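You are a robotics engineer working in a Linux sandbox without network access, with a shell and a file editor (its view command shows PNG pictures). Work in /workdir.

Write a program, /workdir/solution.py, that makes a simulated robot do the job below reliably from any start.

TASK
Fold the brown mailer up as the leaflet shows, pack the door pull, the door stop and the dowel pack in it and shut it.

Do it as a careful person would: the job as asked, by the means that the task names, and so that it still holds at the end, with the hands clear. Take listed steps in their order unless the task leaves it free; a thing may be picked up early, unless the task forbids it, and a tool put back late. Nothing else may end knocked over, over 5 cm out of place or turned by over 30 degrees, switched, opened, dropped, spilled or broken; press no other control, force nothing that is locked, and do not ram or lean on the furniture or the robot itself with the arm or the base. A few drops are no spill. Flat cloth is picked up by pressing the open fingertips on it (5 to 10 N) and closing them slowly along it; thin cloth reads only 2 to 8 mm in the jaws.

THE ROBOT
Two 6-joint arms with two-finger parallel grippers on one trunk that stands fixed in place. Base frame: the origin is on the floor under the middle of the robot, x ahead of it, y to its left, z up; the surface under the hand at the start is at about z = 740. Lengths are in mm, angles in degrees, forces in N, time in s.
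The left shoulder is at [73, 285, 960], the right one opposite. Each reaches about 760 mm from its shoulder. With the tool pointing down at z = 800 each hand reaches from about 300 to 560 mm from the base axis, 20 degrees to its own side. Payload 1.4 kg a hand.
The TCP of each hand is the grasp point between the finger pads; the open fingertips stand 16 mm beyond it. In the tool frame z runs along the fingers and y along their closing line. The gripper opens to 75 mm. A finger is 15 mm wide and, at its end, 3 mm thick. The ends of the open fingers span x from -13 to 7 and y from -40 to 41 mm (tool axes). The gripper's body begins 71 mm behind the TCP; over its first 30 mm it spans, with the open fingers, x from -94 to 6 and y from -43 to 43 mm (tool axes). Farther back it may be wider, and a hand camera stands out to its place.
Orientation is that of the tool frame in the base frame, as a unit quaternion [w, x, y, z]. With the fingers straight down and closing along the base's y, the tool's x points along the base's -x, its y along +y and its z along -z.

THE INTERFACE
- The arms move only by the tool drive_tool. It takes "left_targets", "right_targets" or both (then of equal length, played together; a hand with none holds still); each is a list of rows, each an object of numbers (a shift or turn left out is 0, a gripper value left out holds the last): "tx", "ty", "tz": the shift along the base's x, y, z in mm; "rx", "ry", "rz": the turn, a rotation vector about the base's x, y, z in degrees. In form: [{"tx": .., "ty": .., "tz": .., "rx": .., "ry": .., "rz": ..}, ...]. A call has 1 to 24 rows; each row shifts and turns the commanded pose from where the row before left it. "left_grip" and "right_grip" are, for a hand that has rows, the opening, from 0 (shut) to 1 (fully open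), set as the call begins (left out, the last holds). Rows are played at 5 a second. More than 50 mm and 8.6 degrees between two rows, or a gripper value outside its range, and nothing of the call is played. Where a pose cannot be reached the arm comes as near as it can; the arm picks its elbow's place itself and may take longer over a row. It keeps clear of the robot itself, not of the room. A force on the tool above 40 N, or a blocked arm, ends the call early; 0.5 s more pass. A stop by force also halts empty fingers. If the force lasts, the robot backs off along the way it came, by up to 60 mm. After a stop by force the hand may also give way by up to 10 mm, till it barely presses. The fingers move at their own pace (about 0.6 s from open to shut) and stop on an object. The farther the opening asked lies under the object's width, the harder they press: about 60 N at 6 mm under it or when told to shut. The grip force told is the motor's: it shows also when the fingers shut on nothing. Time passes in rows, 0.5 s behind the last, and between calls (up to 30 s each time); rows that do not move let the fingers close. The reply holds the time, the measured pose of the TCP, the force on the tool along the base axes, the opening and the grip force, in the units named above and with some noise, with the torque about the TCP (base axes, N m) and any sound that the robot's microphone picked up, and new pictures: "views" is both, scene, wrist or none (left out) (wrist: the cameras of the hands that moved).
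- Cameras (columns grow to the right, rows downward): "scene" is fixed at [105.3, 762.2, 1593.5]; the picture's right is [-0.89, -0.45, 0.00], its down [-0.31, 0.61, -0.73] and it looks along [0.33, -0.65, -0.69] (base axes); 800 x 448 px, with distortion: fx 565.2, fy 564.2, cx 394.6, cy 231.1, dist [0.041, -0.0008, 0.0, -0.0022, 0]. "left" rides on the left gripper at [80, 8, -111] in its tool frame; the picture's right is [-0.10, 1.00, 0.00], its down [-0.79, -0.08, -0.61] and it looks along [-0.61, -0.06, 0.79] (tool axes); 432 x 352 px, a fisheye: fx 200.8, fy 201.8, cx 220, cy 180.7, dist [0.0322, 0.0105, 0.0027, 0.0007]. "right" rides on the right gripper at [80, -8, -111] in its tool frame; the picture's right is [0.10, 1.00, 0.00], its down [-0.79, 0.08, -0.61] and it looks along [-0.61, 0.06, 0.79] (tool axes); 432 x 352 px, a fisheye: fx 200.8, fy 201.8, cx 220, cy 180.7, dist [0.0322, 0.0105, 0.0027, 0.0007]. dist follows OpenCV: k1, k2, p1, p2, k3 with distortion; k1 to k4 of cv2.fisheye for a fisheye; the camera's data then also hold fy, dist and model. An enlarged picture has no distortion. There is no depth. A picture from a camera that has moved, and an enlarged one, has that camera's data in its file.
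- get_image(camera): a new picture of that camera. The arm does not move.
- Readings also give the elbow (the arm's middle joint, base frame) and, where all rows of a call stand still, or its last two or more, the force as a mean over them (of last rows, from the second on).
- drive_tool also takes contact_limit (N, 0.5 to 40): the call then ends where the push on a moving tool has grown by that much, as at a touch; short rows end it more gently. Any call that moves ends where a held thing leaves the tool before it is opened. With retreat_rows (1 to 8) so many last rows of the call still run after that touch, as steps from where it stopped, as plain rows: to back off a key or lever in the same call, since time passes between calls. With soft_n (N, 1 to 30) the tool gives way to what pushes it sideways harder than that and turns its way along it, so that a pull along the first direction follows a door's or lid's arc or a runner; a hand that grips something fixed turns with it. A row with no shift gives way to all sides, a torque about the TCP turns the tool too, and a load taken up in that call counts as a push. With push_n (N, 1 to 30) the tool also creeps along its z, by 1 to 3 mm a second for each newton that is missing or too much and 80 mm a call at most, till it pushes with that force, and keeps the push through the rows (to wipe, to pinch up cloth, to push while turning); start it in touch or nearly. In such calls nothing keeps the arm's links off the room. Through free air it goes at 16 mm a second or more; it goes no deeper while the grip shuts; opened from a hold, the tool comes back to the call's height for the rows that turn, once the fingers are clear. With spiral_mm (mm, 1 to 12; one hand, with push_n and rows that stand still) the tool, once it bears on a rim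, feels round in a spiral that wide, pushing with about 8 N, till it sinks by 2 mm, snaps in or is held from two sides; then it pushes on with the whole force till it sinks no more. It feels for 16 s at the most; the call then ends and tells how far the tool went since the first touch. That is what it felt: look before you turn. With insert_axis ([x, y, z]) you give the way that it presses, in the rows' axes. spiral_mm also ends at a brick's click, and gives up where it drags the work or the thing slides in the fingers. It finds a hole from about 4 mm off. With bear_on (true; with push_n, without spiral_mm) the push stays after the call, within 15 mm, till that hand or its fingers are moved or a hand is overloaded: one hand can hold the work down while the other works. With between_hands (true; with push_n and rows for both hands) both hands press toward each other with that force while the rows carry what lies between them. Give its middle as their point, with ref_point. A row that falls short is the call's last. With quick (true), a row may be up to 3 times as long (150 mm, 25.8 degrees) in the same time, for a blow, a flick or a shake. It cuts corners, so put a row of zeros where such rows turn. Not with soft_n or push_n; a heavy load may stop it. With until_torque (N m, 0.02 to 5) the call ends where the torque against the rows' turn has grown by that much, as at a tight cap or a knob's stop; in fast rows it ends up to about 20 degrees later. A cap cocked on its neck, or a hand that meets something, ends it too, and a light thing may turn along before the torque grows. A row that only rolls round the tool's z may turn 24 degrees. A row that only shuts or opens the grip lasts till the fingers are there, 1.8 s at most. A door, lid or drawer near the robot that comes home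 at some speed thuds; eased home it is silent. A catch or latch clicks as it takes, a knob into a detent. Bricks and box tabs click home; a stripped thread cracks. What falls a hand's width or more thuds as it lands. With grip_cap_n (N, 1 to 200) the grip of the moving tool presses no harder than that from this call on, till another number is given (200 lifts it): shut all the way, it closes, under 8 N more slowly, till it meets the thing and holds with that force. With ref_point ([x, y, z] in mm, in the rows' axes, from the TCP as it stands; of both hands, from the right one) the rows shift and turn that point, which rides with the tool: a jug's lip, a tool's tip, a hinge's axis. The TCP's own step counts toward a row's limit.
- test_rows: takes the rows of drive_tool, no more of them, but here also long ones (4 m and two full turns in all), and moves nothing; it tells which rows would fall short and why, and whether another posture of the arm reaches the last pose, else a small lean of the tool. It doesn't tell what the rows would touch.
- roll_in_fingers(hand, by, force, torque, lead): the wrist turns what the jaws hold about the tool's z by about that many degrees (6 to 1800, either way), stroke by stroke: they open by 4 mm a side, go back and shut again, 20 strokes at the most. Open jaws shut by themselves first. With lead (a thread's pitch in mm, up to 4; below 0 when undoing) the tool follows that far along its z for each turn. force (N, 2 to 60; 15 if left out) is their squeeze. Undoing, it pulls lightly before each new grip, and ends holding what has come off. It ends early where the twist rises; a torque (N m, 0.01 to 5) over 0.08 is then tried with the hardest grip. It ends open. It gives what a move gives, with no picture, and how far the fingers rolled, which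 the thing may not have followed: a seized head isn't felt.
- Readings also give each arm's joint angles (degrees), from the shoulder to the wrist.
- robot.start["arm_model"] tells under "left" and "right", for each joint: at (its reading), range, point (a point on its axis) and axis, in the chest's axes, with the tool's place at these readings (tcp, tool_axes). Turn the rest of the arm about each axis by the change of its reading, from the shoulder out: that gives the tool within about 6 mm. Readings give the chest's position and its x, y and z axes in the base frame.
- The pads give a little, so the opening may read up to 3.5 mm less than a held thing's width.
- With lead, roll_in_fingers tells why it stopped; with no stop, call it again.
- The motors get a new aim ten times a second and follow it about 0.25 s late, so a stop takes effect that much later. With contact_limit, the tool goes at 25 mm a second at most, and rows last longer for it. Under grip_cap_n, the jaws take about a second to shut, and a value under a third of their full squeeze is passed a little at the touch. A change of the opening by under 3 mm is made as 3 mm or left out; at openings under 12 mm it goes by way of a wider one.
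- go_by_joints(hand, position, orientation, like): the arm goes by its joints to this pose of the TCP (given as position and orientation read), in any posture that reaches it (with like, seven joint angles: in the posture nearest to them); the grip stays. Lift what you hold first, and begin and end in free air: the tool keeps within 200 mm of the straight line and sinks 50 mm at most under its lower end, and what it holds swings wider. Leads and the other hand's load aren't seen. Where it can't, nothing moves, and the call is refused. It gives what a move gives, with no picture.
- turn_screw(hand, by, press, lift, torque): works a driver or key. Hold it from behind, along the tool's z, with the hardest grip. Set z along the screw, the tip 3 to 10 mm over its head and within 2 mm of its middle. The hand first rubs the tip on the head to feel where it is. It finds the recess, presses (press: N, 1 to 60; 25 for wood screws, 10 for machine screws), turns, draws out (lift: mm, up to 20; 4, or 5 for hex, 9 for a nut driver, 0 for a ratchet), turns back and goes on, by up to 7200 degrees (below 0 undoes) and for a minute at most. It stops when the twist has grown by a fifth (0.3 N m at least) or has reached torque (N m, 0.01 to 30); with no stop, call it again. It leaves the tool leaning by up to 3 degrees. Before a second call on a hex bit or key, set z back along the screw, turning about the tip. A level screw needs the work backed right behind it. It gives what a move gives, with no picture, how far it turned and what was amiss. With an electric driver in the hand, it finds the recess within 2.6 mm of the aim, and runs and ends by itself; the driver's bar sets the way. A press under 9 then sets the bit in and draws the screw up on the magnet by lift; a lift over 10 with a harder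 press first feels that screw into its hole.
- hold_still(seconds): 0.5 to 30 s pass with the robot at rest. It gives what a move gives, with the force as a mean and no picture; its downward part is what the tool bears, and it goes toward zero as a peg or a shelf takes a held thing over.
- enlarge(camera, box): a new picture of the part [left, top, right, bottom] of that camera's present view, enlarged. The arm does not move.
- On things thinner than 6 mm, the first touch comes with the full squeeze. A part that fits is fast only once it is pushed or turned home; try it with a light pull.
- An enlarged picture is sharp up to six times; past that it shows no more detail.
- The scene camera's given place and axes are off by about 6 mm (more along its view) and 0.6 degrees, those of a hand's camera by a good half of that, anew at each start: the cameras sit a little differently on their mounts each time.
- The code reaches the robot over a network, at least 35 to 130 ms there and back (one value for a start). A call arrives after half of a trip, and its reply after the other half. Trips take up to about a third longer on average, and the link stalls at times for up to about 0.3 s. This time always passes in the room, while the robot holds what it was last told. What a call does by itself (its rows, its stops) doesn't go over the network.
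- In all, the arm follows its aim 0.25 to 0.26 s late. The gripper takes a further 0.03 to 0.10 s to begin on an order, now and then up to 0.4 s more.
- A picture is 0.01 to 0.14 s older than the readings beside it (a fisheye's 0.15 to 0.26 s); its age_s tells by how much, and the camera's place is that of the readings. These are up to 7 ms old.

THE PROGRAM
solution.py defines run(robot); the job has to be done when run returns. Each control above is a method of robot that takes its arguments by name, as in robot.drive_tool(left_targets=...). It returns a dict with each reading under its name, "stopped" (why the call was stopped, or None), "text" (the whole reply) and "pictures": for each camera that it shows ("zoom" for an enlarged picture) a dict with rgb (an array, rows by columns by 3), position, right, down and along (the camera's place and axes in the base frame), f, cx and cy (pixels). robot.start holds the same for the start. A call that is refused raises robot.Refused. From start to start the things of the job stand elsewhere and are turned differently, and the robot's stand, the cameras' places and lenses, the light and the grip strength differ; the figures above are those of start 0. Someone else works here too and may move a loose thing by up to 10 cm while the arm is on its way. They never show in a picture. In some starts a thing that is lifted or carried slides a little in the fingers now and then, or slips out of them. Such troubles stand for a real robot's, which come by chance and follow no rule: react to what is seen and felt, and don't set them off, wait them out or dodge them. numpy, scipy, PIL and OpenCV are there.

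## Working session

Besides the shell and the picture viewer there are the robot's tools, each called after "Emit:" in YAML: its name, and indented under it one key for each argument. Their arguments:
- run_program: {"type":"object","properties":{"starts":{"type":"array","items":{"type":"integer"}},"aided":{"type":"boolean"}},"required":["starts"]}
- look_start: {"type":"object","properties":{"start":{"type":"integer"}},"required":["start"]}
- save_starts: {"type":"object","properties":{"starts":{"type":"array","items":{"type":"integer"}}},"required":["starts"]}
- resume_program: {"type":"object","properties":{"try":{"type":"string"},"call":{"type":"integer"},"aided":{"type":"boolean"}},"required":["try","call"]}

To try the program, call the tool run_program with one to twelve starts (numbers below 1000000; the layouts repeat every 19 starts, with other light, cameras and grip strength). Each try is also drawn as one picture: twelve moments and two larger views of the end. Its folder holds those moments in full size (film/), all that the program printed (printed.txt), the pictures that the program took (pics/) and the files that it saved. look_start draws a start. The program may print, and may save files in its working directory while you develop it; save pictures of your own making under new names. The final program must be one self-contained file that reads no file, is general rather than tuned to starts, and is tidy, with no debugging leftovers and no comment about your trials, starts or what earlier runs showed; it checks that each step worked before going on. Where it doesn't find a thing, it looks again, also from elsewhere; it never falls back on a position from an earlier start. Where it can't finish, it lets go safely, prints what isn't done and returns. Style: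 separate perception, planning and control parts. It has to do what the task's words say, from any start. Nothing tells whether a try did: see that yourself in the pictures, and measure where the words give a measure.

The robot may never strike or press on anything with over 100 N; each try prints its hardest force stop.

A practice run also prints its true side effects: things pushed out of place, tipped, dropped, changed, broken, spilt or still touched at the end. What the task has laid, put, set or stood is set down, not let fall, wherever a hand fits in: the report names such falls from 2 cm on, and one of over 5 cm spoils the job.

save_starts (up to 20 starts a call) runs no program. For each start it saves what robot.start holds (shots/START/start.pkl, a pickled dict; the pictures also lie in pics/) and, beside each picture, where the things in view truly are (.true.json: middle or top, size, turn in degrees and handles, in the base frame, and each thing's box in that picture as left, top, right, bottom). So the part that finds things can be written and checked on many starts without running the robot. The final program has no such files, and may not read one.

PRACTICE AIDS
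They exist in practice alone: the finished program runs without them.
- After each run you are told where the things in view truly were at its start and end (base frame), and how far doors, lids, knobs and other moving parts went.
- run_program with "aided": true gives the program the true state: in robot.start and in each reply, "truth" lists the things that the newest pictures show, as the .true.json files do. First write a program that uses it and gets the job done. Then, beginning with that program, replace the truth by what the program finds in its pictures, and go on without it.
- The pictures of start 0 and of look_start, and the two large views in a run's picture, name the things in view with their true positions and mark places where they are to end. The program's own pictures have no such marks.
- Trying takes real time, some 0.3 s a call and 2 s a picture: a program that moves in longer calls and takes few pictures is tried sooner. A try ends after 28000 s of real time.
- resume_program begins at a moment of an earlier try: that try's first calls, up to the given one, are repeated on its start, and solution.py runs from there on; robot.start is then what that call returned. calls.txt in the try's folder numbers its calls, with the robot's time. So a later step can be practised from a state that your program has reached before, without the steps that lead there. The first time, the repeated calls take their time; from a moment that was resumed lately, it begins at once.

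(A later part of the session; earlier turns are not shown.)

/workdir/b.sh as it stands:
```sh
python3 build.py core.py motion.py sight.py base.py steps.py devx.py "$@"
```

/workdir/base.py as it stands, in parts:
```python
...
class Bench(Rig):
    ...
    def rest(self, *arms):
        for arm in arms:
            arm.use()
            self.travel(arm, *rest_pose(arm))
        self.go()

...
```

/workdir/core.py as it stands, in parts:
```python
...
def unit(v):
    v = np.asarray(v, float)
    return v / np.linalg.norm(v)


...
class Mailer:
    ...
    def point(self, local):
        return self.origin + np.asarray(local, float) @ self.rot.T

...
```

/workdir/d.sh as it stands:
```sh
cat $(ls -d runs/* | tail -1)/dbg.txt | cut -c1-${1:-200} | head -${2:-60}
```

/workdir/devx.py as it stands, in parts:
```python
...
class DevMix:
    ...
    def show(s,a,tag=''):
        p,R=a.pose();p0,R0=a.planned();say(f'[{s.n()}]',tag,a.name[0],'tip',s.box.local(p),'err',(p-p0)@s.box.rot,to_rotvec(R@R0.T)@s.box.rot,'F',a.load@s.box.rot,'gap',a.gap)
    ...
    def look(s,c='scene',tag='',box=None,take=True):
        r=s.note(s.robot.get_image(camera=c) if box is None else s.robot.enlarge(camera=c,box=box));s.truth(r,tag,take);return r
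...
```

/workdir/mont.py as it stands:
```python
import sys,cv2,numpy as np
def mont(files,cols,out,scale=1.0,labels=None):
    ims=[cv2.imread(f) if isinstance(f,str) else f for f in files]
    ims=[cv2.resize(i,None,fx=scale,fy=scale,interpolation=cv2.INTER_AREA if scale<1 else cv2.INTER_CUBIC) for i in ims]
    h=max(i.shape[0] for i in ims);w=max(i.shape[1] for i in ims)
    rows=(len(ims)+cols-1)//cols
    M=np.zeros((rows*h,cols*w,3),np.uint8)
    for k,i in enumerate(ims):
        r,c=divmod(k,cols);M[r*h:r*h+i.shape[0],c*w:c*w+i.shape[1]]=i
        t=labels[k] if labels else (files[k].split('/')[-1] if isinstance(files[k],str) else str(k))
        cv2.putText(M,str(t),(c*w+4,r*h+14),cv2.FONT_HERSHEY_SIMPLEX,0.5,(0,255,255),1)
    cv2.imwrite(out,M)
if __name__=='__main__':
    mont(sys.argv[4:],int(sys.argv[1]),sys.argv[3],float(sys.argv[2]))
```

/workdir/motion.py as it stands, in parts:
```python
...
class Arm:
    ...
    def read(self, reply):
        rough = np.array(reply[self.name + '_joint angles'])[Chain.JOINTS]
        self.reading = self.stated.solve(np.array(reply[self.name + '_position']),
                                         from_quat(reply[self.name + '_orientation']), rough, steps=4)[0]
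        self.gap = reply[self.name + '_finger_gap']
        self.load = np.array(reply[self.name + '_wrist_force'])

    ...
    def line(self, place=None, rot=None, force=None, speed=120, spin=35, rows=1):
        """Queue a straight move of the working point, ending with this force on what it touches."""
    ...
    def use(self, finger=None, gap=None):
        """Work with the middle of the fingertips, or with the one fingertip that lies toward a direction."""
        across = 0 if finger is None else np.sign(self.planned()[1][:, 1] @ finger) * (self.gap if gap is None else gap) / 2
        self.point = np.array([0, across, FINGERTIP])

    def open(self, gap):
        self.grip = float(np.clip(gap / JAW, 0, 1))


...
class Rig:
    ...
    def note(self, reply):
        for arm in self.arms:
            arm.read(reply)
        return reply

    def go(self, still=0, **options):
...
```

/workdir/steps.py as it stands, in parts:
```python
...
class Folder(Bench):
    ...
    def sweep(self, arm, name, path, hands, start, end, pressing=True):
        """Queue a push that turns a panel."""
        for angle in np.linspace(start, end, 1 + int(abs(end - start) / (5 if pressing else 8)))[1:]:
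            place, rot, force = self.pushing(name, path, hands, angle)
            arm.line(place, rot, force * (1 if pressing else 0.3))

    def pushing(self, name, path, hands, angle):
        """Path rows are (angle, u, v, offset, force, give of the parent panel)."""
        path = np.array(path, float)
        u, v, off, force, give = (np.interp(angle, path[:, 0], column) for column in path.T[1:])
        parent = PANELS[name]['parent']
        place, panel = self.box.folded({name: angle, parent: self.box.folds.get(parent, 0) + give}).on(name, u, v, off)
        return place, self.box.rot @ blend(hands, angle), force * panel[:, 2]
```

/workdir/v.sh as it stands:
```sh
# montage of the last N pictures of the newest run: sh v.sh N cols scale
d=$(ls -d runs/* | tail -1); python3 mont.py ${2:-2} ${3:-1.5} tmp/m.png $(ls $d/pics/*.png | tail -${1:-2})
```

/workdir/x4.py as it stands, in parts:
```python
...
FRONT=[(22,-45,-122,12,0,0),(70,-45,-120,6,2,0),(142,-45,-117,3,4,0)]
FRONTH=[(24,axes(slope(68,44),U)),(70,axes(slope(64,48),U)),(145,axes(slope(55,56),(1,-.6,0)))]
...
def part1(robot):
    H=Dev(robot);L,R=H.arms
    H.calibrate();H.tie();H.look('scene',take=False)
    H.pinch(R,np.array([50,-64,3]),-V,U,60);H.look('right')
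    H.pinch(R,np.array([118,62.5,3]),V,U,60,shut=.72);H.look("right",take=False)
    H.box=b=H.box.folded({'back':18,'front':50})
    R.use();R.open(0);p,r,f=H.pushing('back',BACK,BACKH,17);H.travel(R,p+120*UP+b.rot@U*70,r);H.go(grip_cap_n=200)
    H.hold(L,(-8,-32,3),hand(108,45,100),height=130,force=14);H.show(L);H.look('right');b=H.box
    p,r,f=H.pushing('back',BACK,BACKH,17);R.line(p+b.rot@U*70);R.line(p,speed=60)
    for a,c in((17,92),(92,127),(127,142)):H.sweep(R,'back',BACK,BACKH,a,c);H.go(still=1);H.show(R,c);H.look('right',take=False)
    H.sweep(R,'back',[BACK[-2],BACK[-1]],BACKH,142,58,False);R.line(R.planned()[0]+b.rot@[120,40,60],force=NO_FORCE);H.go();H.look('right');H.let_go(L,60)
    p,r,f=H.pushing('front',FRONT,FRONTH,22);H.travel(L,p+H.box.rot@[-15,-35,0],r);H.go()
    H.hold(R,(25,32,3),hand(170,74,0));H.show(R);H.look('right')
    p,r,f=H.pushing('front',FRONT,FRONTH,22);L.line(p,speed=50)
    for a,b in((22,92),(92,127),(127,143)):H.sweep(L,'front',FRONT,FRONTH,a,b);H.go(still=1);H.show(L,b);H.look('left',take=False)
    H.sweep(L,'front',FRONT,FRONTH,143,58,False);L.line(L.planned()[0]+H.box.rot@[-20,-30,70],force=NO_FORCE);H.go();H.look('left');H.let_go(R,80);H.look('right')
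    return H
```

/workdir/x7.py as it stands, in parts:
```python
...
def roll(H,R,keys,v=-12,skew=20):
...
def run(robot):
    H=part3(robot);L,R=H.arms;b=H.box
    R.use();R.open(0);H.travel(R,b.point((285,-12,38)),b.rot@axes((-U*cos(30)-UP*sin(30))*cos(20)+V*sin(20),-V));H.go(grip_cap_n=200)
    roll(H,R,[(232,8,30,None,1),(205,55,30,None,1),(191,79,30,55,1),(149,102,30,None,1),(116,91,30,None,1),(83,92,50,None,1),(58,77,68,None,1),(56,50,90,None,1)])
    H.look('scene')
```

View /workdir/tmp/m.png

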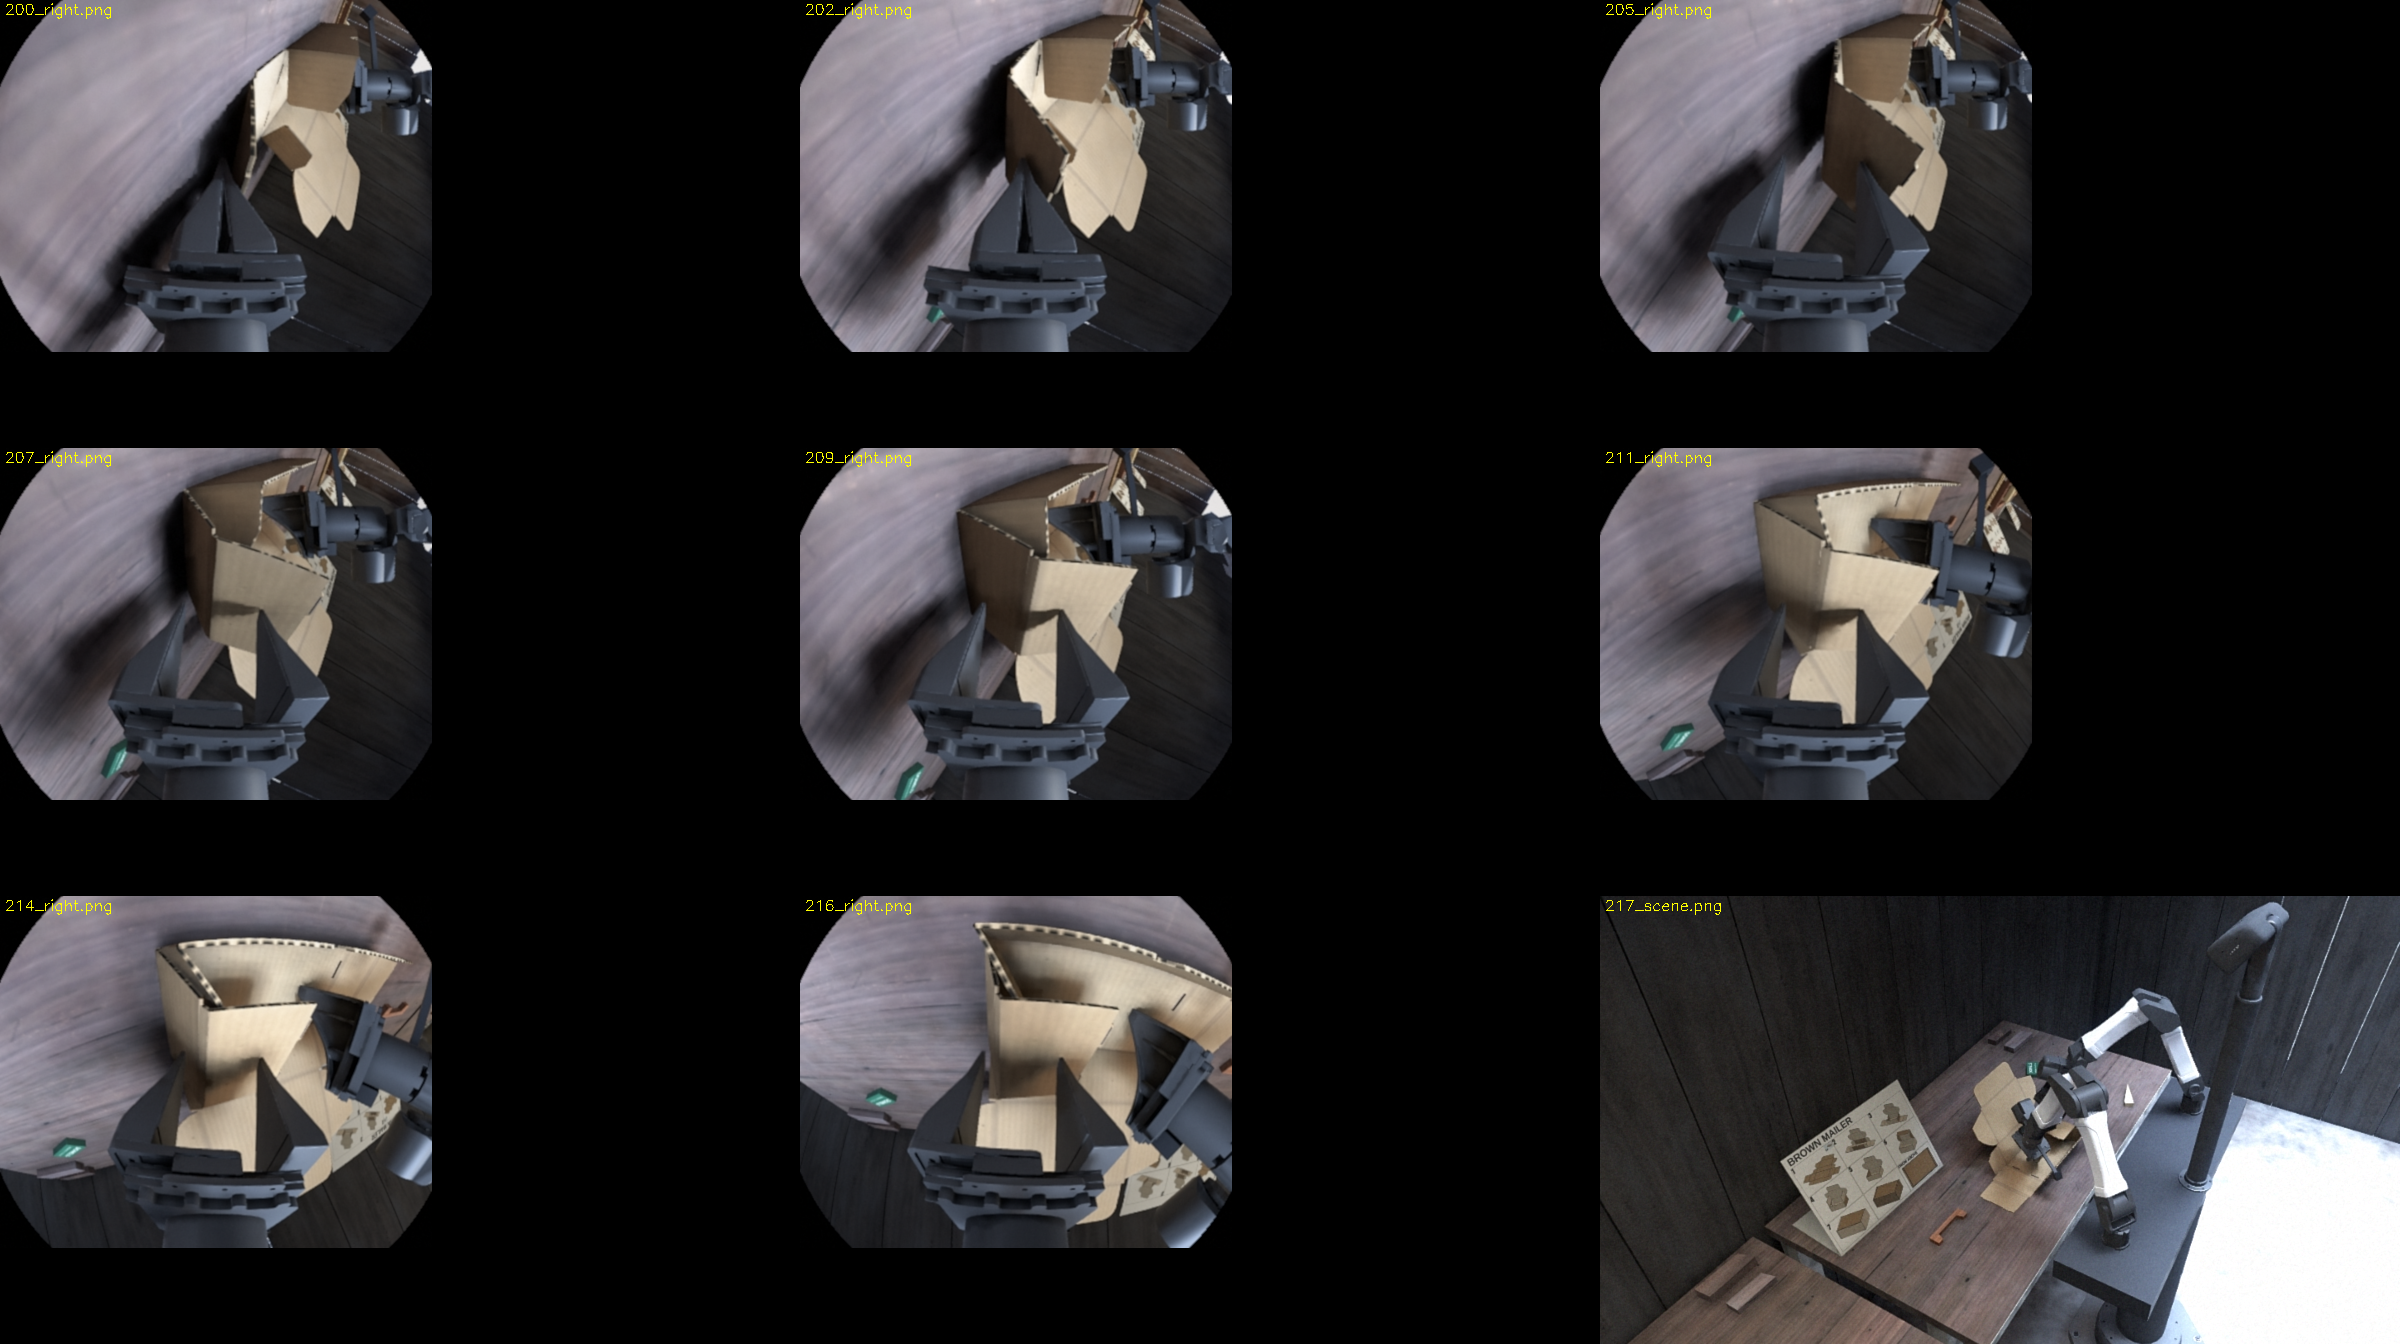

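```bash
cd /workdir
python3 - <<'E'
t=open('x7.py').read()
t=t[:t.index("    roll(H,R,[(232")]+'''    roll(H,R,[(232,8,30,None,1),(205,55,30,None,1),(191,79,30,55,1),(149,102,30,None,1)])
    roll(H,R,[(135,106,30,44,0),(120,106,30,None,1),(100,103,35,None,1),(82,93,50,None,1),(72,80,70,None,1),(68,66,85,None,1),(69,48,90,None,1)])
    for gap in(32,20,10):
        R.use(b.rot@-U,gap);R.open(gap);R.line(b.point((111-gap,-12,40)),rows=3);H.go(still=3);H.show(R);H.look('right',take=False)
'''
open('x7.py','w').write(t)
E
sh b.sh x4.py x6.py x7.py 046_start13:167
```

```text
(no output)
```

Emit:
resume_program:
  try: "046_start13"
  call: 167
  aided: true

```text
start 13: the program ran to its end; ended at 465 s after 19 calls; force stops 0; side effects: fittings is still touched; fittings right side is still touched; fittings right roll is still touched; fittings right inner is still touched; picture: runs/047_start13/film.png
truly, at the start (base frame, mm): brown mailer middle [391.0, -43.0, 741.0], turned -131.0 degrees; door pull middle [493.0, 400.0, 748.0], turned -93.0 degrees; brown mailer inside top [394.0, -46.0, 743.0], turned -131.0 degrees; door stop middle [296.0, -409.0, 748.0], turned -58.0 degrees; dowel pack middle [652.0, -384.0, 748.0], turned -60.0 degrees; brown mailer front wall middle [315.0, 23.0, 741.0], turned to 0.0 degrees (shut 90.0, open 0.0); brown mailer right front ear middle [228.0, -78.0, 741.0], turned to -0.0 degrees (shut 90.0, open 0.0); brown mailer right wall top middle [268.0, -182.0, 741.0], turned to 0.0 degrees (shut 90.0, open 0.0); brown mailer right outer wall middle [295.0, -152.0, 741.0], turned to 0.0 degrees (shut 90.0, open 0.0); brown mailer right inner wall middle [242.0, -211.0, 741.0], turned to 0.0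 degrees (shut 90.0, open 0.0); brown mailer left front ear middle [405.0, 123.0, 741.0], turned to -0.0 degrees (shut 90.0, open 0.0); brown mailer right back ear middle [377.0, -209.0, 741.0], turned to 0.0 degrees (shut 90.0, open 0.0); brown mailer left outer wall middle [486.0, 66.0, 741.0], turned to 0.0 degrees (shut 90.0, open 0.0); brown mailer back wall middle [466.0, -109.0, 741.0], turned to -0.0 degrees (shut 90.0, open 0.0); brown mailer right lid wing middle [458.0, -268.0, 741.0], turned to 0.0 degrees (shut 90.0, open 0.0); brown mailer left wall top middle [513.0, 96.0, 741.0], turned to 0.0 degrees (shut 90.0, open 0.0)
truly, at the end (base frame, mm): brown mailer middle [413.0, -1.0, 741.0], turned -93.0 degrees; door pull middle [493.0, 400.0, 748.0], turned -93.0 degrees; brown mailer inside top [417.0, -1.0, 743.0], turned -93.0 degrees; door stop middle [296.0, -409.0, 748.0], turned -58.0 degrees; dowel pack middle [652.0, -384.0, 748.0], turned -60.0 degrees; brown mailer right wall top middle [408.0, -96.0, 817.0], turned to 4.5 degrees (shut 90.0, open 0.0); brown mailer right inner wall middle [410.0, -60.0, 813.0], turned to 88.1 degrees (shut 90.0, open 0.0); brown mailer right outer wall middle [408.0, -103.0, 778.0], turned to 99.5 degrees (shut 90.0, open 0.0); brown mailer right front ear middle [352.0, -92.0, 785.0], turned to 111.7 degrees (shut 90.0, open 0.0); brown mailer right back ear middle [465.0, -99.0, 785.0], turned to 109.4 degrees (shut 90.0, open 0.0); brown mailer front wall middle [332.0, 3.0, 774.0], turned to 62.4 degrees (shut 90.0, open 0.0); brown mailer left outer wall middle [420.0, 144.0, 742.0], turned to 0.0 degrees (shut 90.0, open 0.0); brown mailer back wall middle [494.0, -5.0, 774.0], turned to 61.8 degrees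 (shut 90.0, open 0.0); brown mailer left front ear middle [338.0, 137.0, 772.0], turned to -0.9 degrees (shut 90.0, open 0.0); brown mailer left back ear middle [500.0, 129.0, 773.0], turned to 0.0 degrees (shut 90.0, open 0.0); brown mailer left wall top middle [422.0, 184.0, 742.0], turned to -0.1 degrees (shut 90.0, open 0.0)
truly, parts that move: brown mailer front wall turns from 90 (shut) to 0 (open) degrees: 0 at the start, 0 to 73.5 on the way, 62.4 at the end; brown mailer right front ear turns from 90 (shut) to 0 (open) degrees: -0 at the start, -0 to 113.3 on the way, 111.7 at the end; brown mailer right wall top turns from 90 (shut) to 0 (open) degrees: 0 at the start, -0.2 to 13.8 on the way, 4.5 at the end; brown mailer right outer wall turns from 90 (shut) to 0 (open) degrees: 0 at the start, 0 to 99.6 on the way, 99.5 at the end; brown mailer right inner wall turns from 90 (shut) to 0 (open) degrees: 0 at the start, 0 to 88.1 on the way, 88.1 at the end; brown mailer left front ear turns from 90 (shut) to 0 (open) degrees: -0 at the start, -0.9 to -0 on the way, -0.9 at the end; brown mailer right back ear turns from 90 (shut) to 0 (open) degrees: 0 at the start, 0 to 109.5 on the way, 109.4 at the end; brown mailer left outer wall turns from 90 (shut) to 0 (open) degrees: 0 at the start, 0 to 0 on the way, 0 at the end
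```

```bash
cd /workdir; sh d.sh; sh v.sh 6 3 1.0
```

```text
--- live after call 167
[167]  TRUTH 412 -2 z741 yaw -93.5 tilt 0 back=62 front=72 Lfe=-1 Rbe=75 Rfe=78 Rinner=42 Router=54 Rtop=7 Rwing=1
[169]  r tip [120.1 -13.6 105.6] err [ 0.1 -1.6 -0.4] [0.  0.2 0.3] F [2.1 0.7 3.7] gap 44.2
[170]  TRUTH 412 -2 z741 yaw -93.5 tilt 0 back=61 front=70 Lfe=-1 Rbe=79 Rfe=82 Rinner=42 Router=70 Rtop=7
[171]  r tip [ 97.8 -13.3 106. ] err [-2.2 -1.3  3. ] [0.  0.8 0.5] F [ 0.6 -1.2 -0.7] gap 44.2
[172]  TRUTH 412 -2 z741 yaw -93.5 tilt 0 back=60 front=70 Lfe=-1 Rbe=86 Rfe=87 Rinner=40 Router=83 Rtop=7
[173]  r tip [ 76.8 -10.8 100.1] err [-5.2  1.2  7.1] [0.8 1.3 0.9] F [-0.3 -1.2  0.9] gap 44.2
[174]  TRUTH 412 -2 z741 yaw -93.5 tilt 0 back=60 front=70 Lfe=-1 Rbe=96 Rfe=98 Rinner=45 Router=93 Rtop=8
[175]  r tip [64.8 -9.6 86. ] err [-7.2  2.4  6. ] [0.8 1.6 1.1] F [ 0.7 -3.7  1.7] gap 44.2
[176]  TRUTH 412 -2 z741 yaw -93.5 tilt 0 back=60 front=68 Lfe=-1 Rbe=104 Rfe=108 Rinner=60 Router=97 Rtop=14
[177]  r tip [60.8 -9.1 76.6] err [-7.2  2.9 10.6] [0.7 1.5 0.7] F [ 3.1 -3.3  5.8] gap 44.1
[178]  TRUTH 412 -2 z741 yaw -93.5 tilt 0 back=60 front=67 Lfe=-1 Rbe=107 Rfe=113 Rinner=74 Router=99 Rtop=13
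[179]  r tip [59.7 -9.3 74.2] err [-9.3  2.7 26.2] [1.  2.1 1. ] F [ 4.3 -4.7 13.7] gap 44.0
[180]  TRUTH 412 -2 z741 yaw -93.5 tilt 0 back=60 front=65 Lfe=-1 Rbe=108 Rfe=113 Rinner=75 Router=99 Rtop=13
[181]  r tip [64.6 -8.9 73.1] err [-14.4   3.1  33. ] [1.3 2.5 1.1] F [ 0.2 -5.6 23. ] gap 35.2
[182]  TRUTH 412 -2 z741 yaw -93.5 tilt 0 back=61 front=64 Lfe=-1 Rbe=108 Rfe=112 Rinner=80 Router=99 Rtop=10
[183]  r tip [75.2 -8.4 73.5] err [-15.8   3.6  33.5] [1.1 4.7 0.1] F [ 1.7 -3.3 14.1] gap 25.7
[184]  TRUTH 412 -2 z741 yaw -93.5 tilt 0 back=62 front=63 Lfe=-1 Rbe=110 Rfe=112 Rinner=83 Router=100 Rtop=8
[185]  r tip [82.3 -8.5 73.1] err [-18.7   3.5  33.1] [ 0.9  5.3 -0.2] F [ 3.4 -5.1 16.4] gap 22.4
[186]  TRUTH 412 -2 z741 yaw -93.5 tilt 0 back=62 front=62 Lfe=-1 Rbe=109 Rfe=112 Rinner=88 Router=100 Rtop=5
```

```bash
cd /workdir
python3 - <<'E'
t=open('x4.py').read()
a=t.index("    H.sweep(L,'front',FRONT,FRONTH,143,58")
open('x8.py','w').write(t[:a]+'''    def back(tag):
        H.sweep(L,'front',FRONT,FRONTH,143,58,False);H.go(still=2);H.look('left',tag,take=False);H.sweep(L,'front',FRONT,FRONTH,58,143);H.go(still=1)
    for i in range(2):H.note(robot.hold_still(seconds=30));H.show(L);H.look('left',take=False)
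    back('after 60s')
    for i in range(3):back('cycle')
    p,r,f=H.pushing('front',FRONT,FRONTH,143)
    for F in(10,18,28):L.line(force=unit(f)*F+[0,0,-2],rows=4);H.go(still=4);H.show(L,F);H.look('left',take=False)
    back('after hard')
def run(robot):part1(robot)
''')
E
sh b.sh x8.py 039_start13:94
```

```text
(no output)
```

Emit:
resume_program:
  try: "039_start13"
  call: 94
  aided: true

```text
start 13: the program ran to its end; ended at 348 s after 25 calls; force stops 0; side effects: fittings is still touched; fittings front is still touched; picture: runs/048_start13/film.png
truly, at the start (base frame, mm): brown mailer middle [391.0, -43.0, 741.0], turned -131.0 degrees; door pull middle [493.0, 400.0, 748.0], turned -93.0 degrees; brown mailer inside top [394.0, -46.0, 743.0], turned -131.0 degrees; door stop middle [296.0, -409.0, 748.0], turned -58.0 degrees; dowel pack middle [652.0, -384.0, 748.0], turned -60.0 degrees; brown mailer front wall middle [315.0, 23.0, 741.0], turned to 0.0 degrees (shut 90.0, open 0.0); brown mailer right front ear middle [228.0, -78.0, 741.0], turned to -0.0 degrees (shut 90.0, open 0.0); brown mailer right wall top middle [268.0, -182.0, 741.0], turned to 0.0 degrees (shut 90.0, open 0.0); brown mailer right outer wall middle [295.0, -152.0, 741.0], turned to 0.0 degrees (shut 90.0, open 0.0); brown mailer right inner wall middle [242.0, -211.0, 741.0], turned to 0.0 degrees (shut 90.0, open 0.0); brown mailer left front ear middle [405.0, 123.0, 741.0], turned to -0.0 degrees (shut 90.0, open 0.0); brown mailer right back ear middle [377.0, -209.0, 741.0], turned to 0.0 degrees (shut 90.0, open 0.0); brown mailer left outer wall middle [486.0, 66.0, 741.0], turned to 0.0 degrees (shut 90.0, open 0.0); brown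 mailer back wall middle [466.0, -109.0, 741.0], turned to -0.0 degrees (shut 90.0, open 0.0); brown mailer right lid wing middle [458.0, -268.0, 741.0], turned to 0.0 degrees (shut 90.0, open 0.0); brown mailer left wall top middle [513.0, 96.0, 741.0], turned to 0.0 degrees (shut 90.0, open 0.0)
truly, at the end (base frame, mm): brown mailer middle [389.0, -43.0, 741.0], turned -130.0 degrees; door pull middle [493.0, 400.0, 748.0], turned -93.0 degrees; brown mailer inside top [392.0, -46.0, 743.0], turned -130.0 degrees; door stop middle [296.0, -409.0, 748.0], turned -58.0 degrees; brown mailer front wall middle [363.0, -21.0, 762.0], turned to 145.8 degrees (shut 90.0, open 0.0); brown mailer back wall middle [451.0, -96.0, 774.0], turned to 62.0 degrees (shut 90.0, open 0.0); brown mailer left front ear middle [439.0, 83.0, 775.0], turned to -34.8 degrees (shut 90.0, open 0.0); brown mailer left outer wall middle [483.0, 67.0, 742.0], turned to 0.0 degrees (shut 90.0, open 0.0); brown mailer right back ear middle [364.0, -198.0, 773.0], turned to -0.0 degrees (shut 90.0, open 0.0); brown mailer right outer wall middle [296.0, -154.0, 741.0], turned to 0.0 degrees (shut 90.0, open 0.0); brown mailer right front ear middle [273.0, -113.0, 775.0], turned to -36.1 degrees (shut 90.0, open 0.0); brown mailer left back ear middle [537.0, 7.0, 773.0], turned to 0.0 degrees (shut 90.0, open 0.0); brown mailer left wall top middle [509.0, 98.0, 742.0], turned to -0.0 degrees (shut 90.0, open 0.0); brown mailer lid middle [487.0, -126.0, 861.0], turned to 0.0 degrees (shut 90.0, open 0.0); brown mailer right wall top middle [270.0, -185.0, 742.0], turned to 0.6 degrees (shut 90.0, open 0.0); brown mailer right lid wing middle [406.0, -221.0, 862.0], turned to 1.1 degrees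 (shut 90.0, open 0.0)
truly, parts that move: brown mailer front wall turns from 90 (shut) to 0 (open) degrees: 0 at the start, 0 to 159.6 on the way, 145.8 at the end; brown mailer right front ear turns from 90 (shut) to 0 (open) degrees: -0 at the start, -72.4 to -0 on the way, -36.1 at the end; brown mailer right wall top turns from 90 (shut) to 0 (open) degrees: 0 at the start, 0 to 0.6 on the way, 0.6 at the end; brown mailer right outer wall turns from 90 (shut) to 0 (open) degrees: 0 at the start, 0 to 0 on the way, 0 at the end; brown mailer right inner wall turns from 90 (shut) to 0 (open) degrees: 0 at the start, 0 to 0 on the way, 0 at the end; brown mailer left front ear turns from 90 (shut) to 0 (open) degrees: -0 at the start, -69.1 to -0 on the way, -34.8 at the end; brown mailer right back ear turns from 90 (shut) to 0 (open) degrees: 0 at the start, 0 to 0 on the way, -0 at the end; brown mailer left outer wall turns from 90 (shut) to 0 (open) degrees: 0 at the start, 0 to 0 on the way, 0 at the end
```

```bash
cd /workdir; sh d.sh
```

```text
--- live after call 94
[94]  TRUTH 388 -44 z741 yaw -130.5 tilt 0 back=62 front=137 Lfe=-5 Rfe=-5
[95]  l tip [-46.1 -29.2  33.2] err [-1.1 -5.7 -2.6] [-1.7 -0.1  0. ] F [-1.  -7.   5.6] gap 0.0
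[96]  TRUTH 388 -44 z741 yaw -130.5 tilt 0 back=62 front=139 Lfe=-9 Rfe=-9
[97]  l tip [-46.2 -28.5  33. ] err [-1.2 -5.1 -2.8] [-1.7 -0.1  0. ] F [-1.5 -6.5  6.5] gap 0.0
[98]  TRUTH 388 -44 z741 yaw -130.5 tilt 0 back=62 front=140 Lfe=-10 Rfe=-10
[100] after 60s TRUTH 388 -44 z741 yaw -130.5 tilt 0 back=62 front=83 Lfe=-1 Rfe=-1 Rwing=1
[103] cycle TRUTH 388 -44 z741 yaw -130.5 tilt 0 back=62 front=83 Lfe=-1 Rfe=-1 Rwing=1
[106] cycle TRUTH 388 -44 z741 yaw -130.5 tilt 0 back=62 front=83 Lfe=-1 Rfe=-1 Rwing=1
[109] cycle TRUTH 388 -44 z741 yaw -130.5 tilt 0 back=62 front=83 Lfe=-1 Rfe=-1 Rwing=1
[111] 10 l tip [-50.9 -14.5  36.5] err [-5.9  9.   0.7] [1.3 1.3 0.7] F [ 0.5 -6.9  9.9] gap 0.0
[112]  TRUTH 388 -44 z741 yaw -130.5 tilt 0 back=62 front=145 Lfe=-22 Rfe=-22
[113] 18 l tip [-52.1 -10.5  30. ] err [-7.1 13.  -5.8] [1.8 2.9 0.9] F [ 1.6 -7.4 11.6] gap 0.0
[114]  TRUTH 388 -44 z741 yaw -130.5 tilt 0 back=62 front=152 Lfe=-44 Rfe=-44
[115] 28 l tip [-55.1  -6.4  21.2] err [-10.1  17.1 -14.6] [2.3 4.9 1. ] F [ 2.8 -9.9 14.4] gap 0.0
[116]  TRUTH 388 -44 z741 yaw -130.5 tilt 0 back=62 front=160 Lfe=-69 Rfe=-72
[118] after hard TRUTH 388 -44 z741 yaw -130.5 tilt 0 back=62 front=92 Lfe=-35 Rfe=-36 Rwing=1
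```

```bash
cd /workdir
python3 - <<'E'
t=open('x8.py').read()
a=t.index("    for i in range(2):H.note");b=t.index("def run")
open('x8.py','w').write(t[:a]+'''    for T in([8],[15],[30],[30,30],[30]*4):
        for s in T:H.note(robot.hold_still(seconds=s))
        H.look('left',take=False);back(str(sum(T)))
'''+t[b:])
E
sh b.sh x8.py 039_start13:94
```

```text
(no output)
```

Emit:
resume_program:
  try: "039_start13"
  call: 94
  aided: true

```text
start 13: the program ran to its end; ended at 519 s after 29 calls; force stops 0; side effects: fittings is still touched; fittings front is still touched; picture: runs/049_start13/film.png
truly, at the start (base frame, mm): brown mailer middle [391.0, -43.0, 741.0], turned -131.0 degrees; door pull middle [493.0, 400.0, 748.0], turned -93.0 degrees; brown mailer inside top [394.0, -46.0, 743.0], turned -131.0 degrees; door stop middle [296.0, -409.0, 748.0], turned -58.0 degrees; dowel pack middle [652.0, -384.0, 748.0], turned -60.0 degrees; brown mailer front wall middle [315.0, 23.0, 741.0], turned to 0.0 degrees (shut 90.0, open 0.0); brown mailer right front ear middle [228.0, -78.0, 741.0], turned to -0.0 degrees (shut 90.0, open 0.0); brown mailer right wall top middle [268.0, -182.0, 741.0], turned to 0.0 degrees (shut 90.0, open 0.0); brown mailer right outer wall middle [295.0, -152.0, 741.0], turned to 0.0 degrees (shut 90.0, open 0.0); brown mailer right inner wall middle [242.0, -211.0, 741.0], turned to 0.0 degrees (shut 90.0, open 0.0); brown mailer left front ear middle [405.0, 123.0, 741.0], turned to -0.0 degrees (shut 90.0, open 0.0); brown mailer right back ear middle [377.0, -209.0, 741.0], turned to 0.0 degrees (shut 90.0, open 0.0); brown mailer left outer wall middle [486.0, 66.0, 741.0],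 turned to 0.0 degrees (shut 90.0, open 0.0); brown mailer back wall middle [466.0, -109.0, 741.0], turned to -0.0 degrees (shut 90.0, open 0.0); brown mailer right lid wing middle [458.0, -268.0, 741.0], turned to 0.0 degrees (shut 90.0, open 0.0); brown mailer left wall top middle [513.0, 96.0, 741.0], turned to 0.0 degrees (shut 90.0, open 0.0)
truly, at the end (base frame, mm): brown mailer middle [390.0, -44.0, 741.0], turned -130.0 degrees; door pull middle [493.0, 400.0, 748.0], turned -93.0 degrees; brown mailer inside top [393.0, -47.0, 743.0], turned -130.0 degrees; door stop middle [296.0, -409.0, 748.0], turned -58.0 degrees; brown mailer front wall middle [363.0, -21.0, 764.0], turned to 140.8 degrees (shut 90.0, open 0.0); brown mailer back wall middle [452.0, -97.0, 774.0], turned to 62.0 degrees (shut 90.0, open 0.0); brown mailer left front ear middle [445.0, 84.0, 769.0], turned to -12.5 degrees (shut 90.0, open 0.0); brown mailer left outer wall middle [484.0, 66.0, 742.0], turned to 0.0 degrees (shut 90.0, open 0.0); brown mailer right back ear middle [364.0, -198.0, 773.0], turned to -0.0 degrees (shut 90.0, open 0.0); brown mailer right outer wall middle [296.0, -155.0, 741.0], turned to 0.0 degrees (shut 90.0, open 0.0); brown mailer right front ear middle [273.0, -119.0, 769.0], turned to -12.5 degrees (shut 90.0, open 0.0); brown mailer left back ear middle [538.0, 6.0, 773.0], turned to 0.0 degrees (shut 90.0, open 0.0); brown mailer left wall top middle [510.0, 97.0, 742.0], turned to -0.0 degrees (shut 90.0, open 0.0); brown mailer lid middle [487.0, -127.0, 861.0], turned to 0.0 degrees (shut 90.0, open 0.0); brown mailer right wall top middle [270.0, -185.0, 742.0], turned to 0.6 degrees (shut 90.0, open 0.0); brown mailer right lid wing middle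 [406.0, -222.0, 862.0], turned to 1.0 degrees (shut 90.0, open 0.0)
truly, parts that move: brown mailer front wall turns from 90 (shut) to 0 (open) degrees: 0 at the start, 0 to 142.4 on the way, 140.8 at the end; brown mailer right front ear turns from 90 (shut) to 0 (open) degrees: -0 at the start, -16.5 to -0 on the way, -12.5 at the end; brown mailer right wall top turns from 90 (shut) to 0 (open) degrees: 0 at the start, 0 to 0.6 on the way, 0.6 at the end; brown mailer right outer wall turns from 90 (shut) to 0 (open) degrees: 0 at the start, 0 to 0 on the way, 0 at the end; brown mailer right inner wall turns from 90 (shut) to 0 (open) degrees: 0 at the start, 0 to 0 on the way, 0 at the end; brown mailer left front ear turns from 90 (shut) to 0 (open) degrees: -0 at the start, -16.5 to -0 on the way, -12.5 at the end; brown mailer right back ear turns from 90 (shut) to 0 (open) degrees: 0 at the start, 0 to 0 on the way, -0 at the end; brown mailer left outer wall turns from 90 (shut) to 0 (open) degrees: 0 at the start, 0 to 0 on the way, 0 at the end
```

```bash
cd /workdir; sh d.sh
```

```text
--- live after call 94
[94]  TRUTH 388 -44 z741 yaw -130.5 tilt 0 back=62 front=137 Lfe=-5 Rfe=-5
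[96]  TRUTH 388 -44 z741 yaw -130.5 tilt 0 back=62 front=139 Lfe=-8 Rfe=-8 Rwing=1
[98] 8 TRUTH 388 -44 z741 yaw -130.5 tilt 0 back=62 front=83 Lfe=-1 Rfe=-1 Rwing=1
[101]  TRUTH 388 -44 z741 yaw -130.5 tilt 0 back=62 front=141 Lfe=-13 Rfe=-13 Rwing=1
[103] 15 TRUTH 388 -44 z741 yaw -130.5 tilt 0 back=62 front=84 Lfe=-1 Rfe=-1 Rwing=1
[106]  TRUTH 388 -44 z741 yaw -130.5 tilt 0 back=62 front=142 Lfe=-14 Rfe=-14 Rwing=1
[108] 30 TRUTH 388 -44 z741 yaw -130.5 tilt 0 back=62 front=84 Lfe=-1 Rfe=-1 Rwing=1
[112]  TRUTH 388 -45 z741 yaw -130.5 tilt 0 back=62 front=142 Lfe=-14 Rfe=-14 Rwing=1
[114] 60 TRUTH 388 -45 z741 yaw -130.5 tilt 0 back=62 front=85 Lfe=-1 Rfe=-1 Rwing=1
[120]  TRUTH 389 -45 z741 yaw -130.5 tilt 0 back=62 front=142 Lfe=-16 Rfe=-16 Rwing=1
[122] 120 TRUTH 389 -45 z741 yaw -130.5 tilt 0 back=62 front=85 Lfe=-5 Rfe=-5 Rwing=1
```

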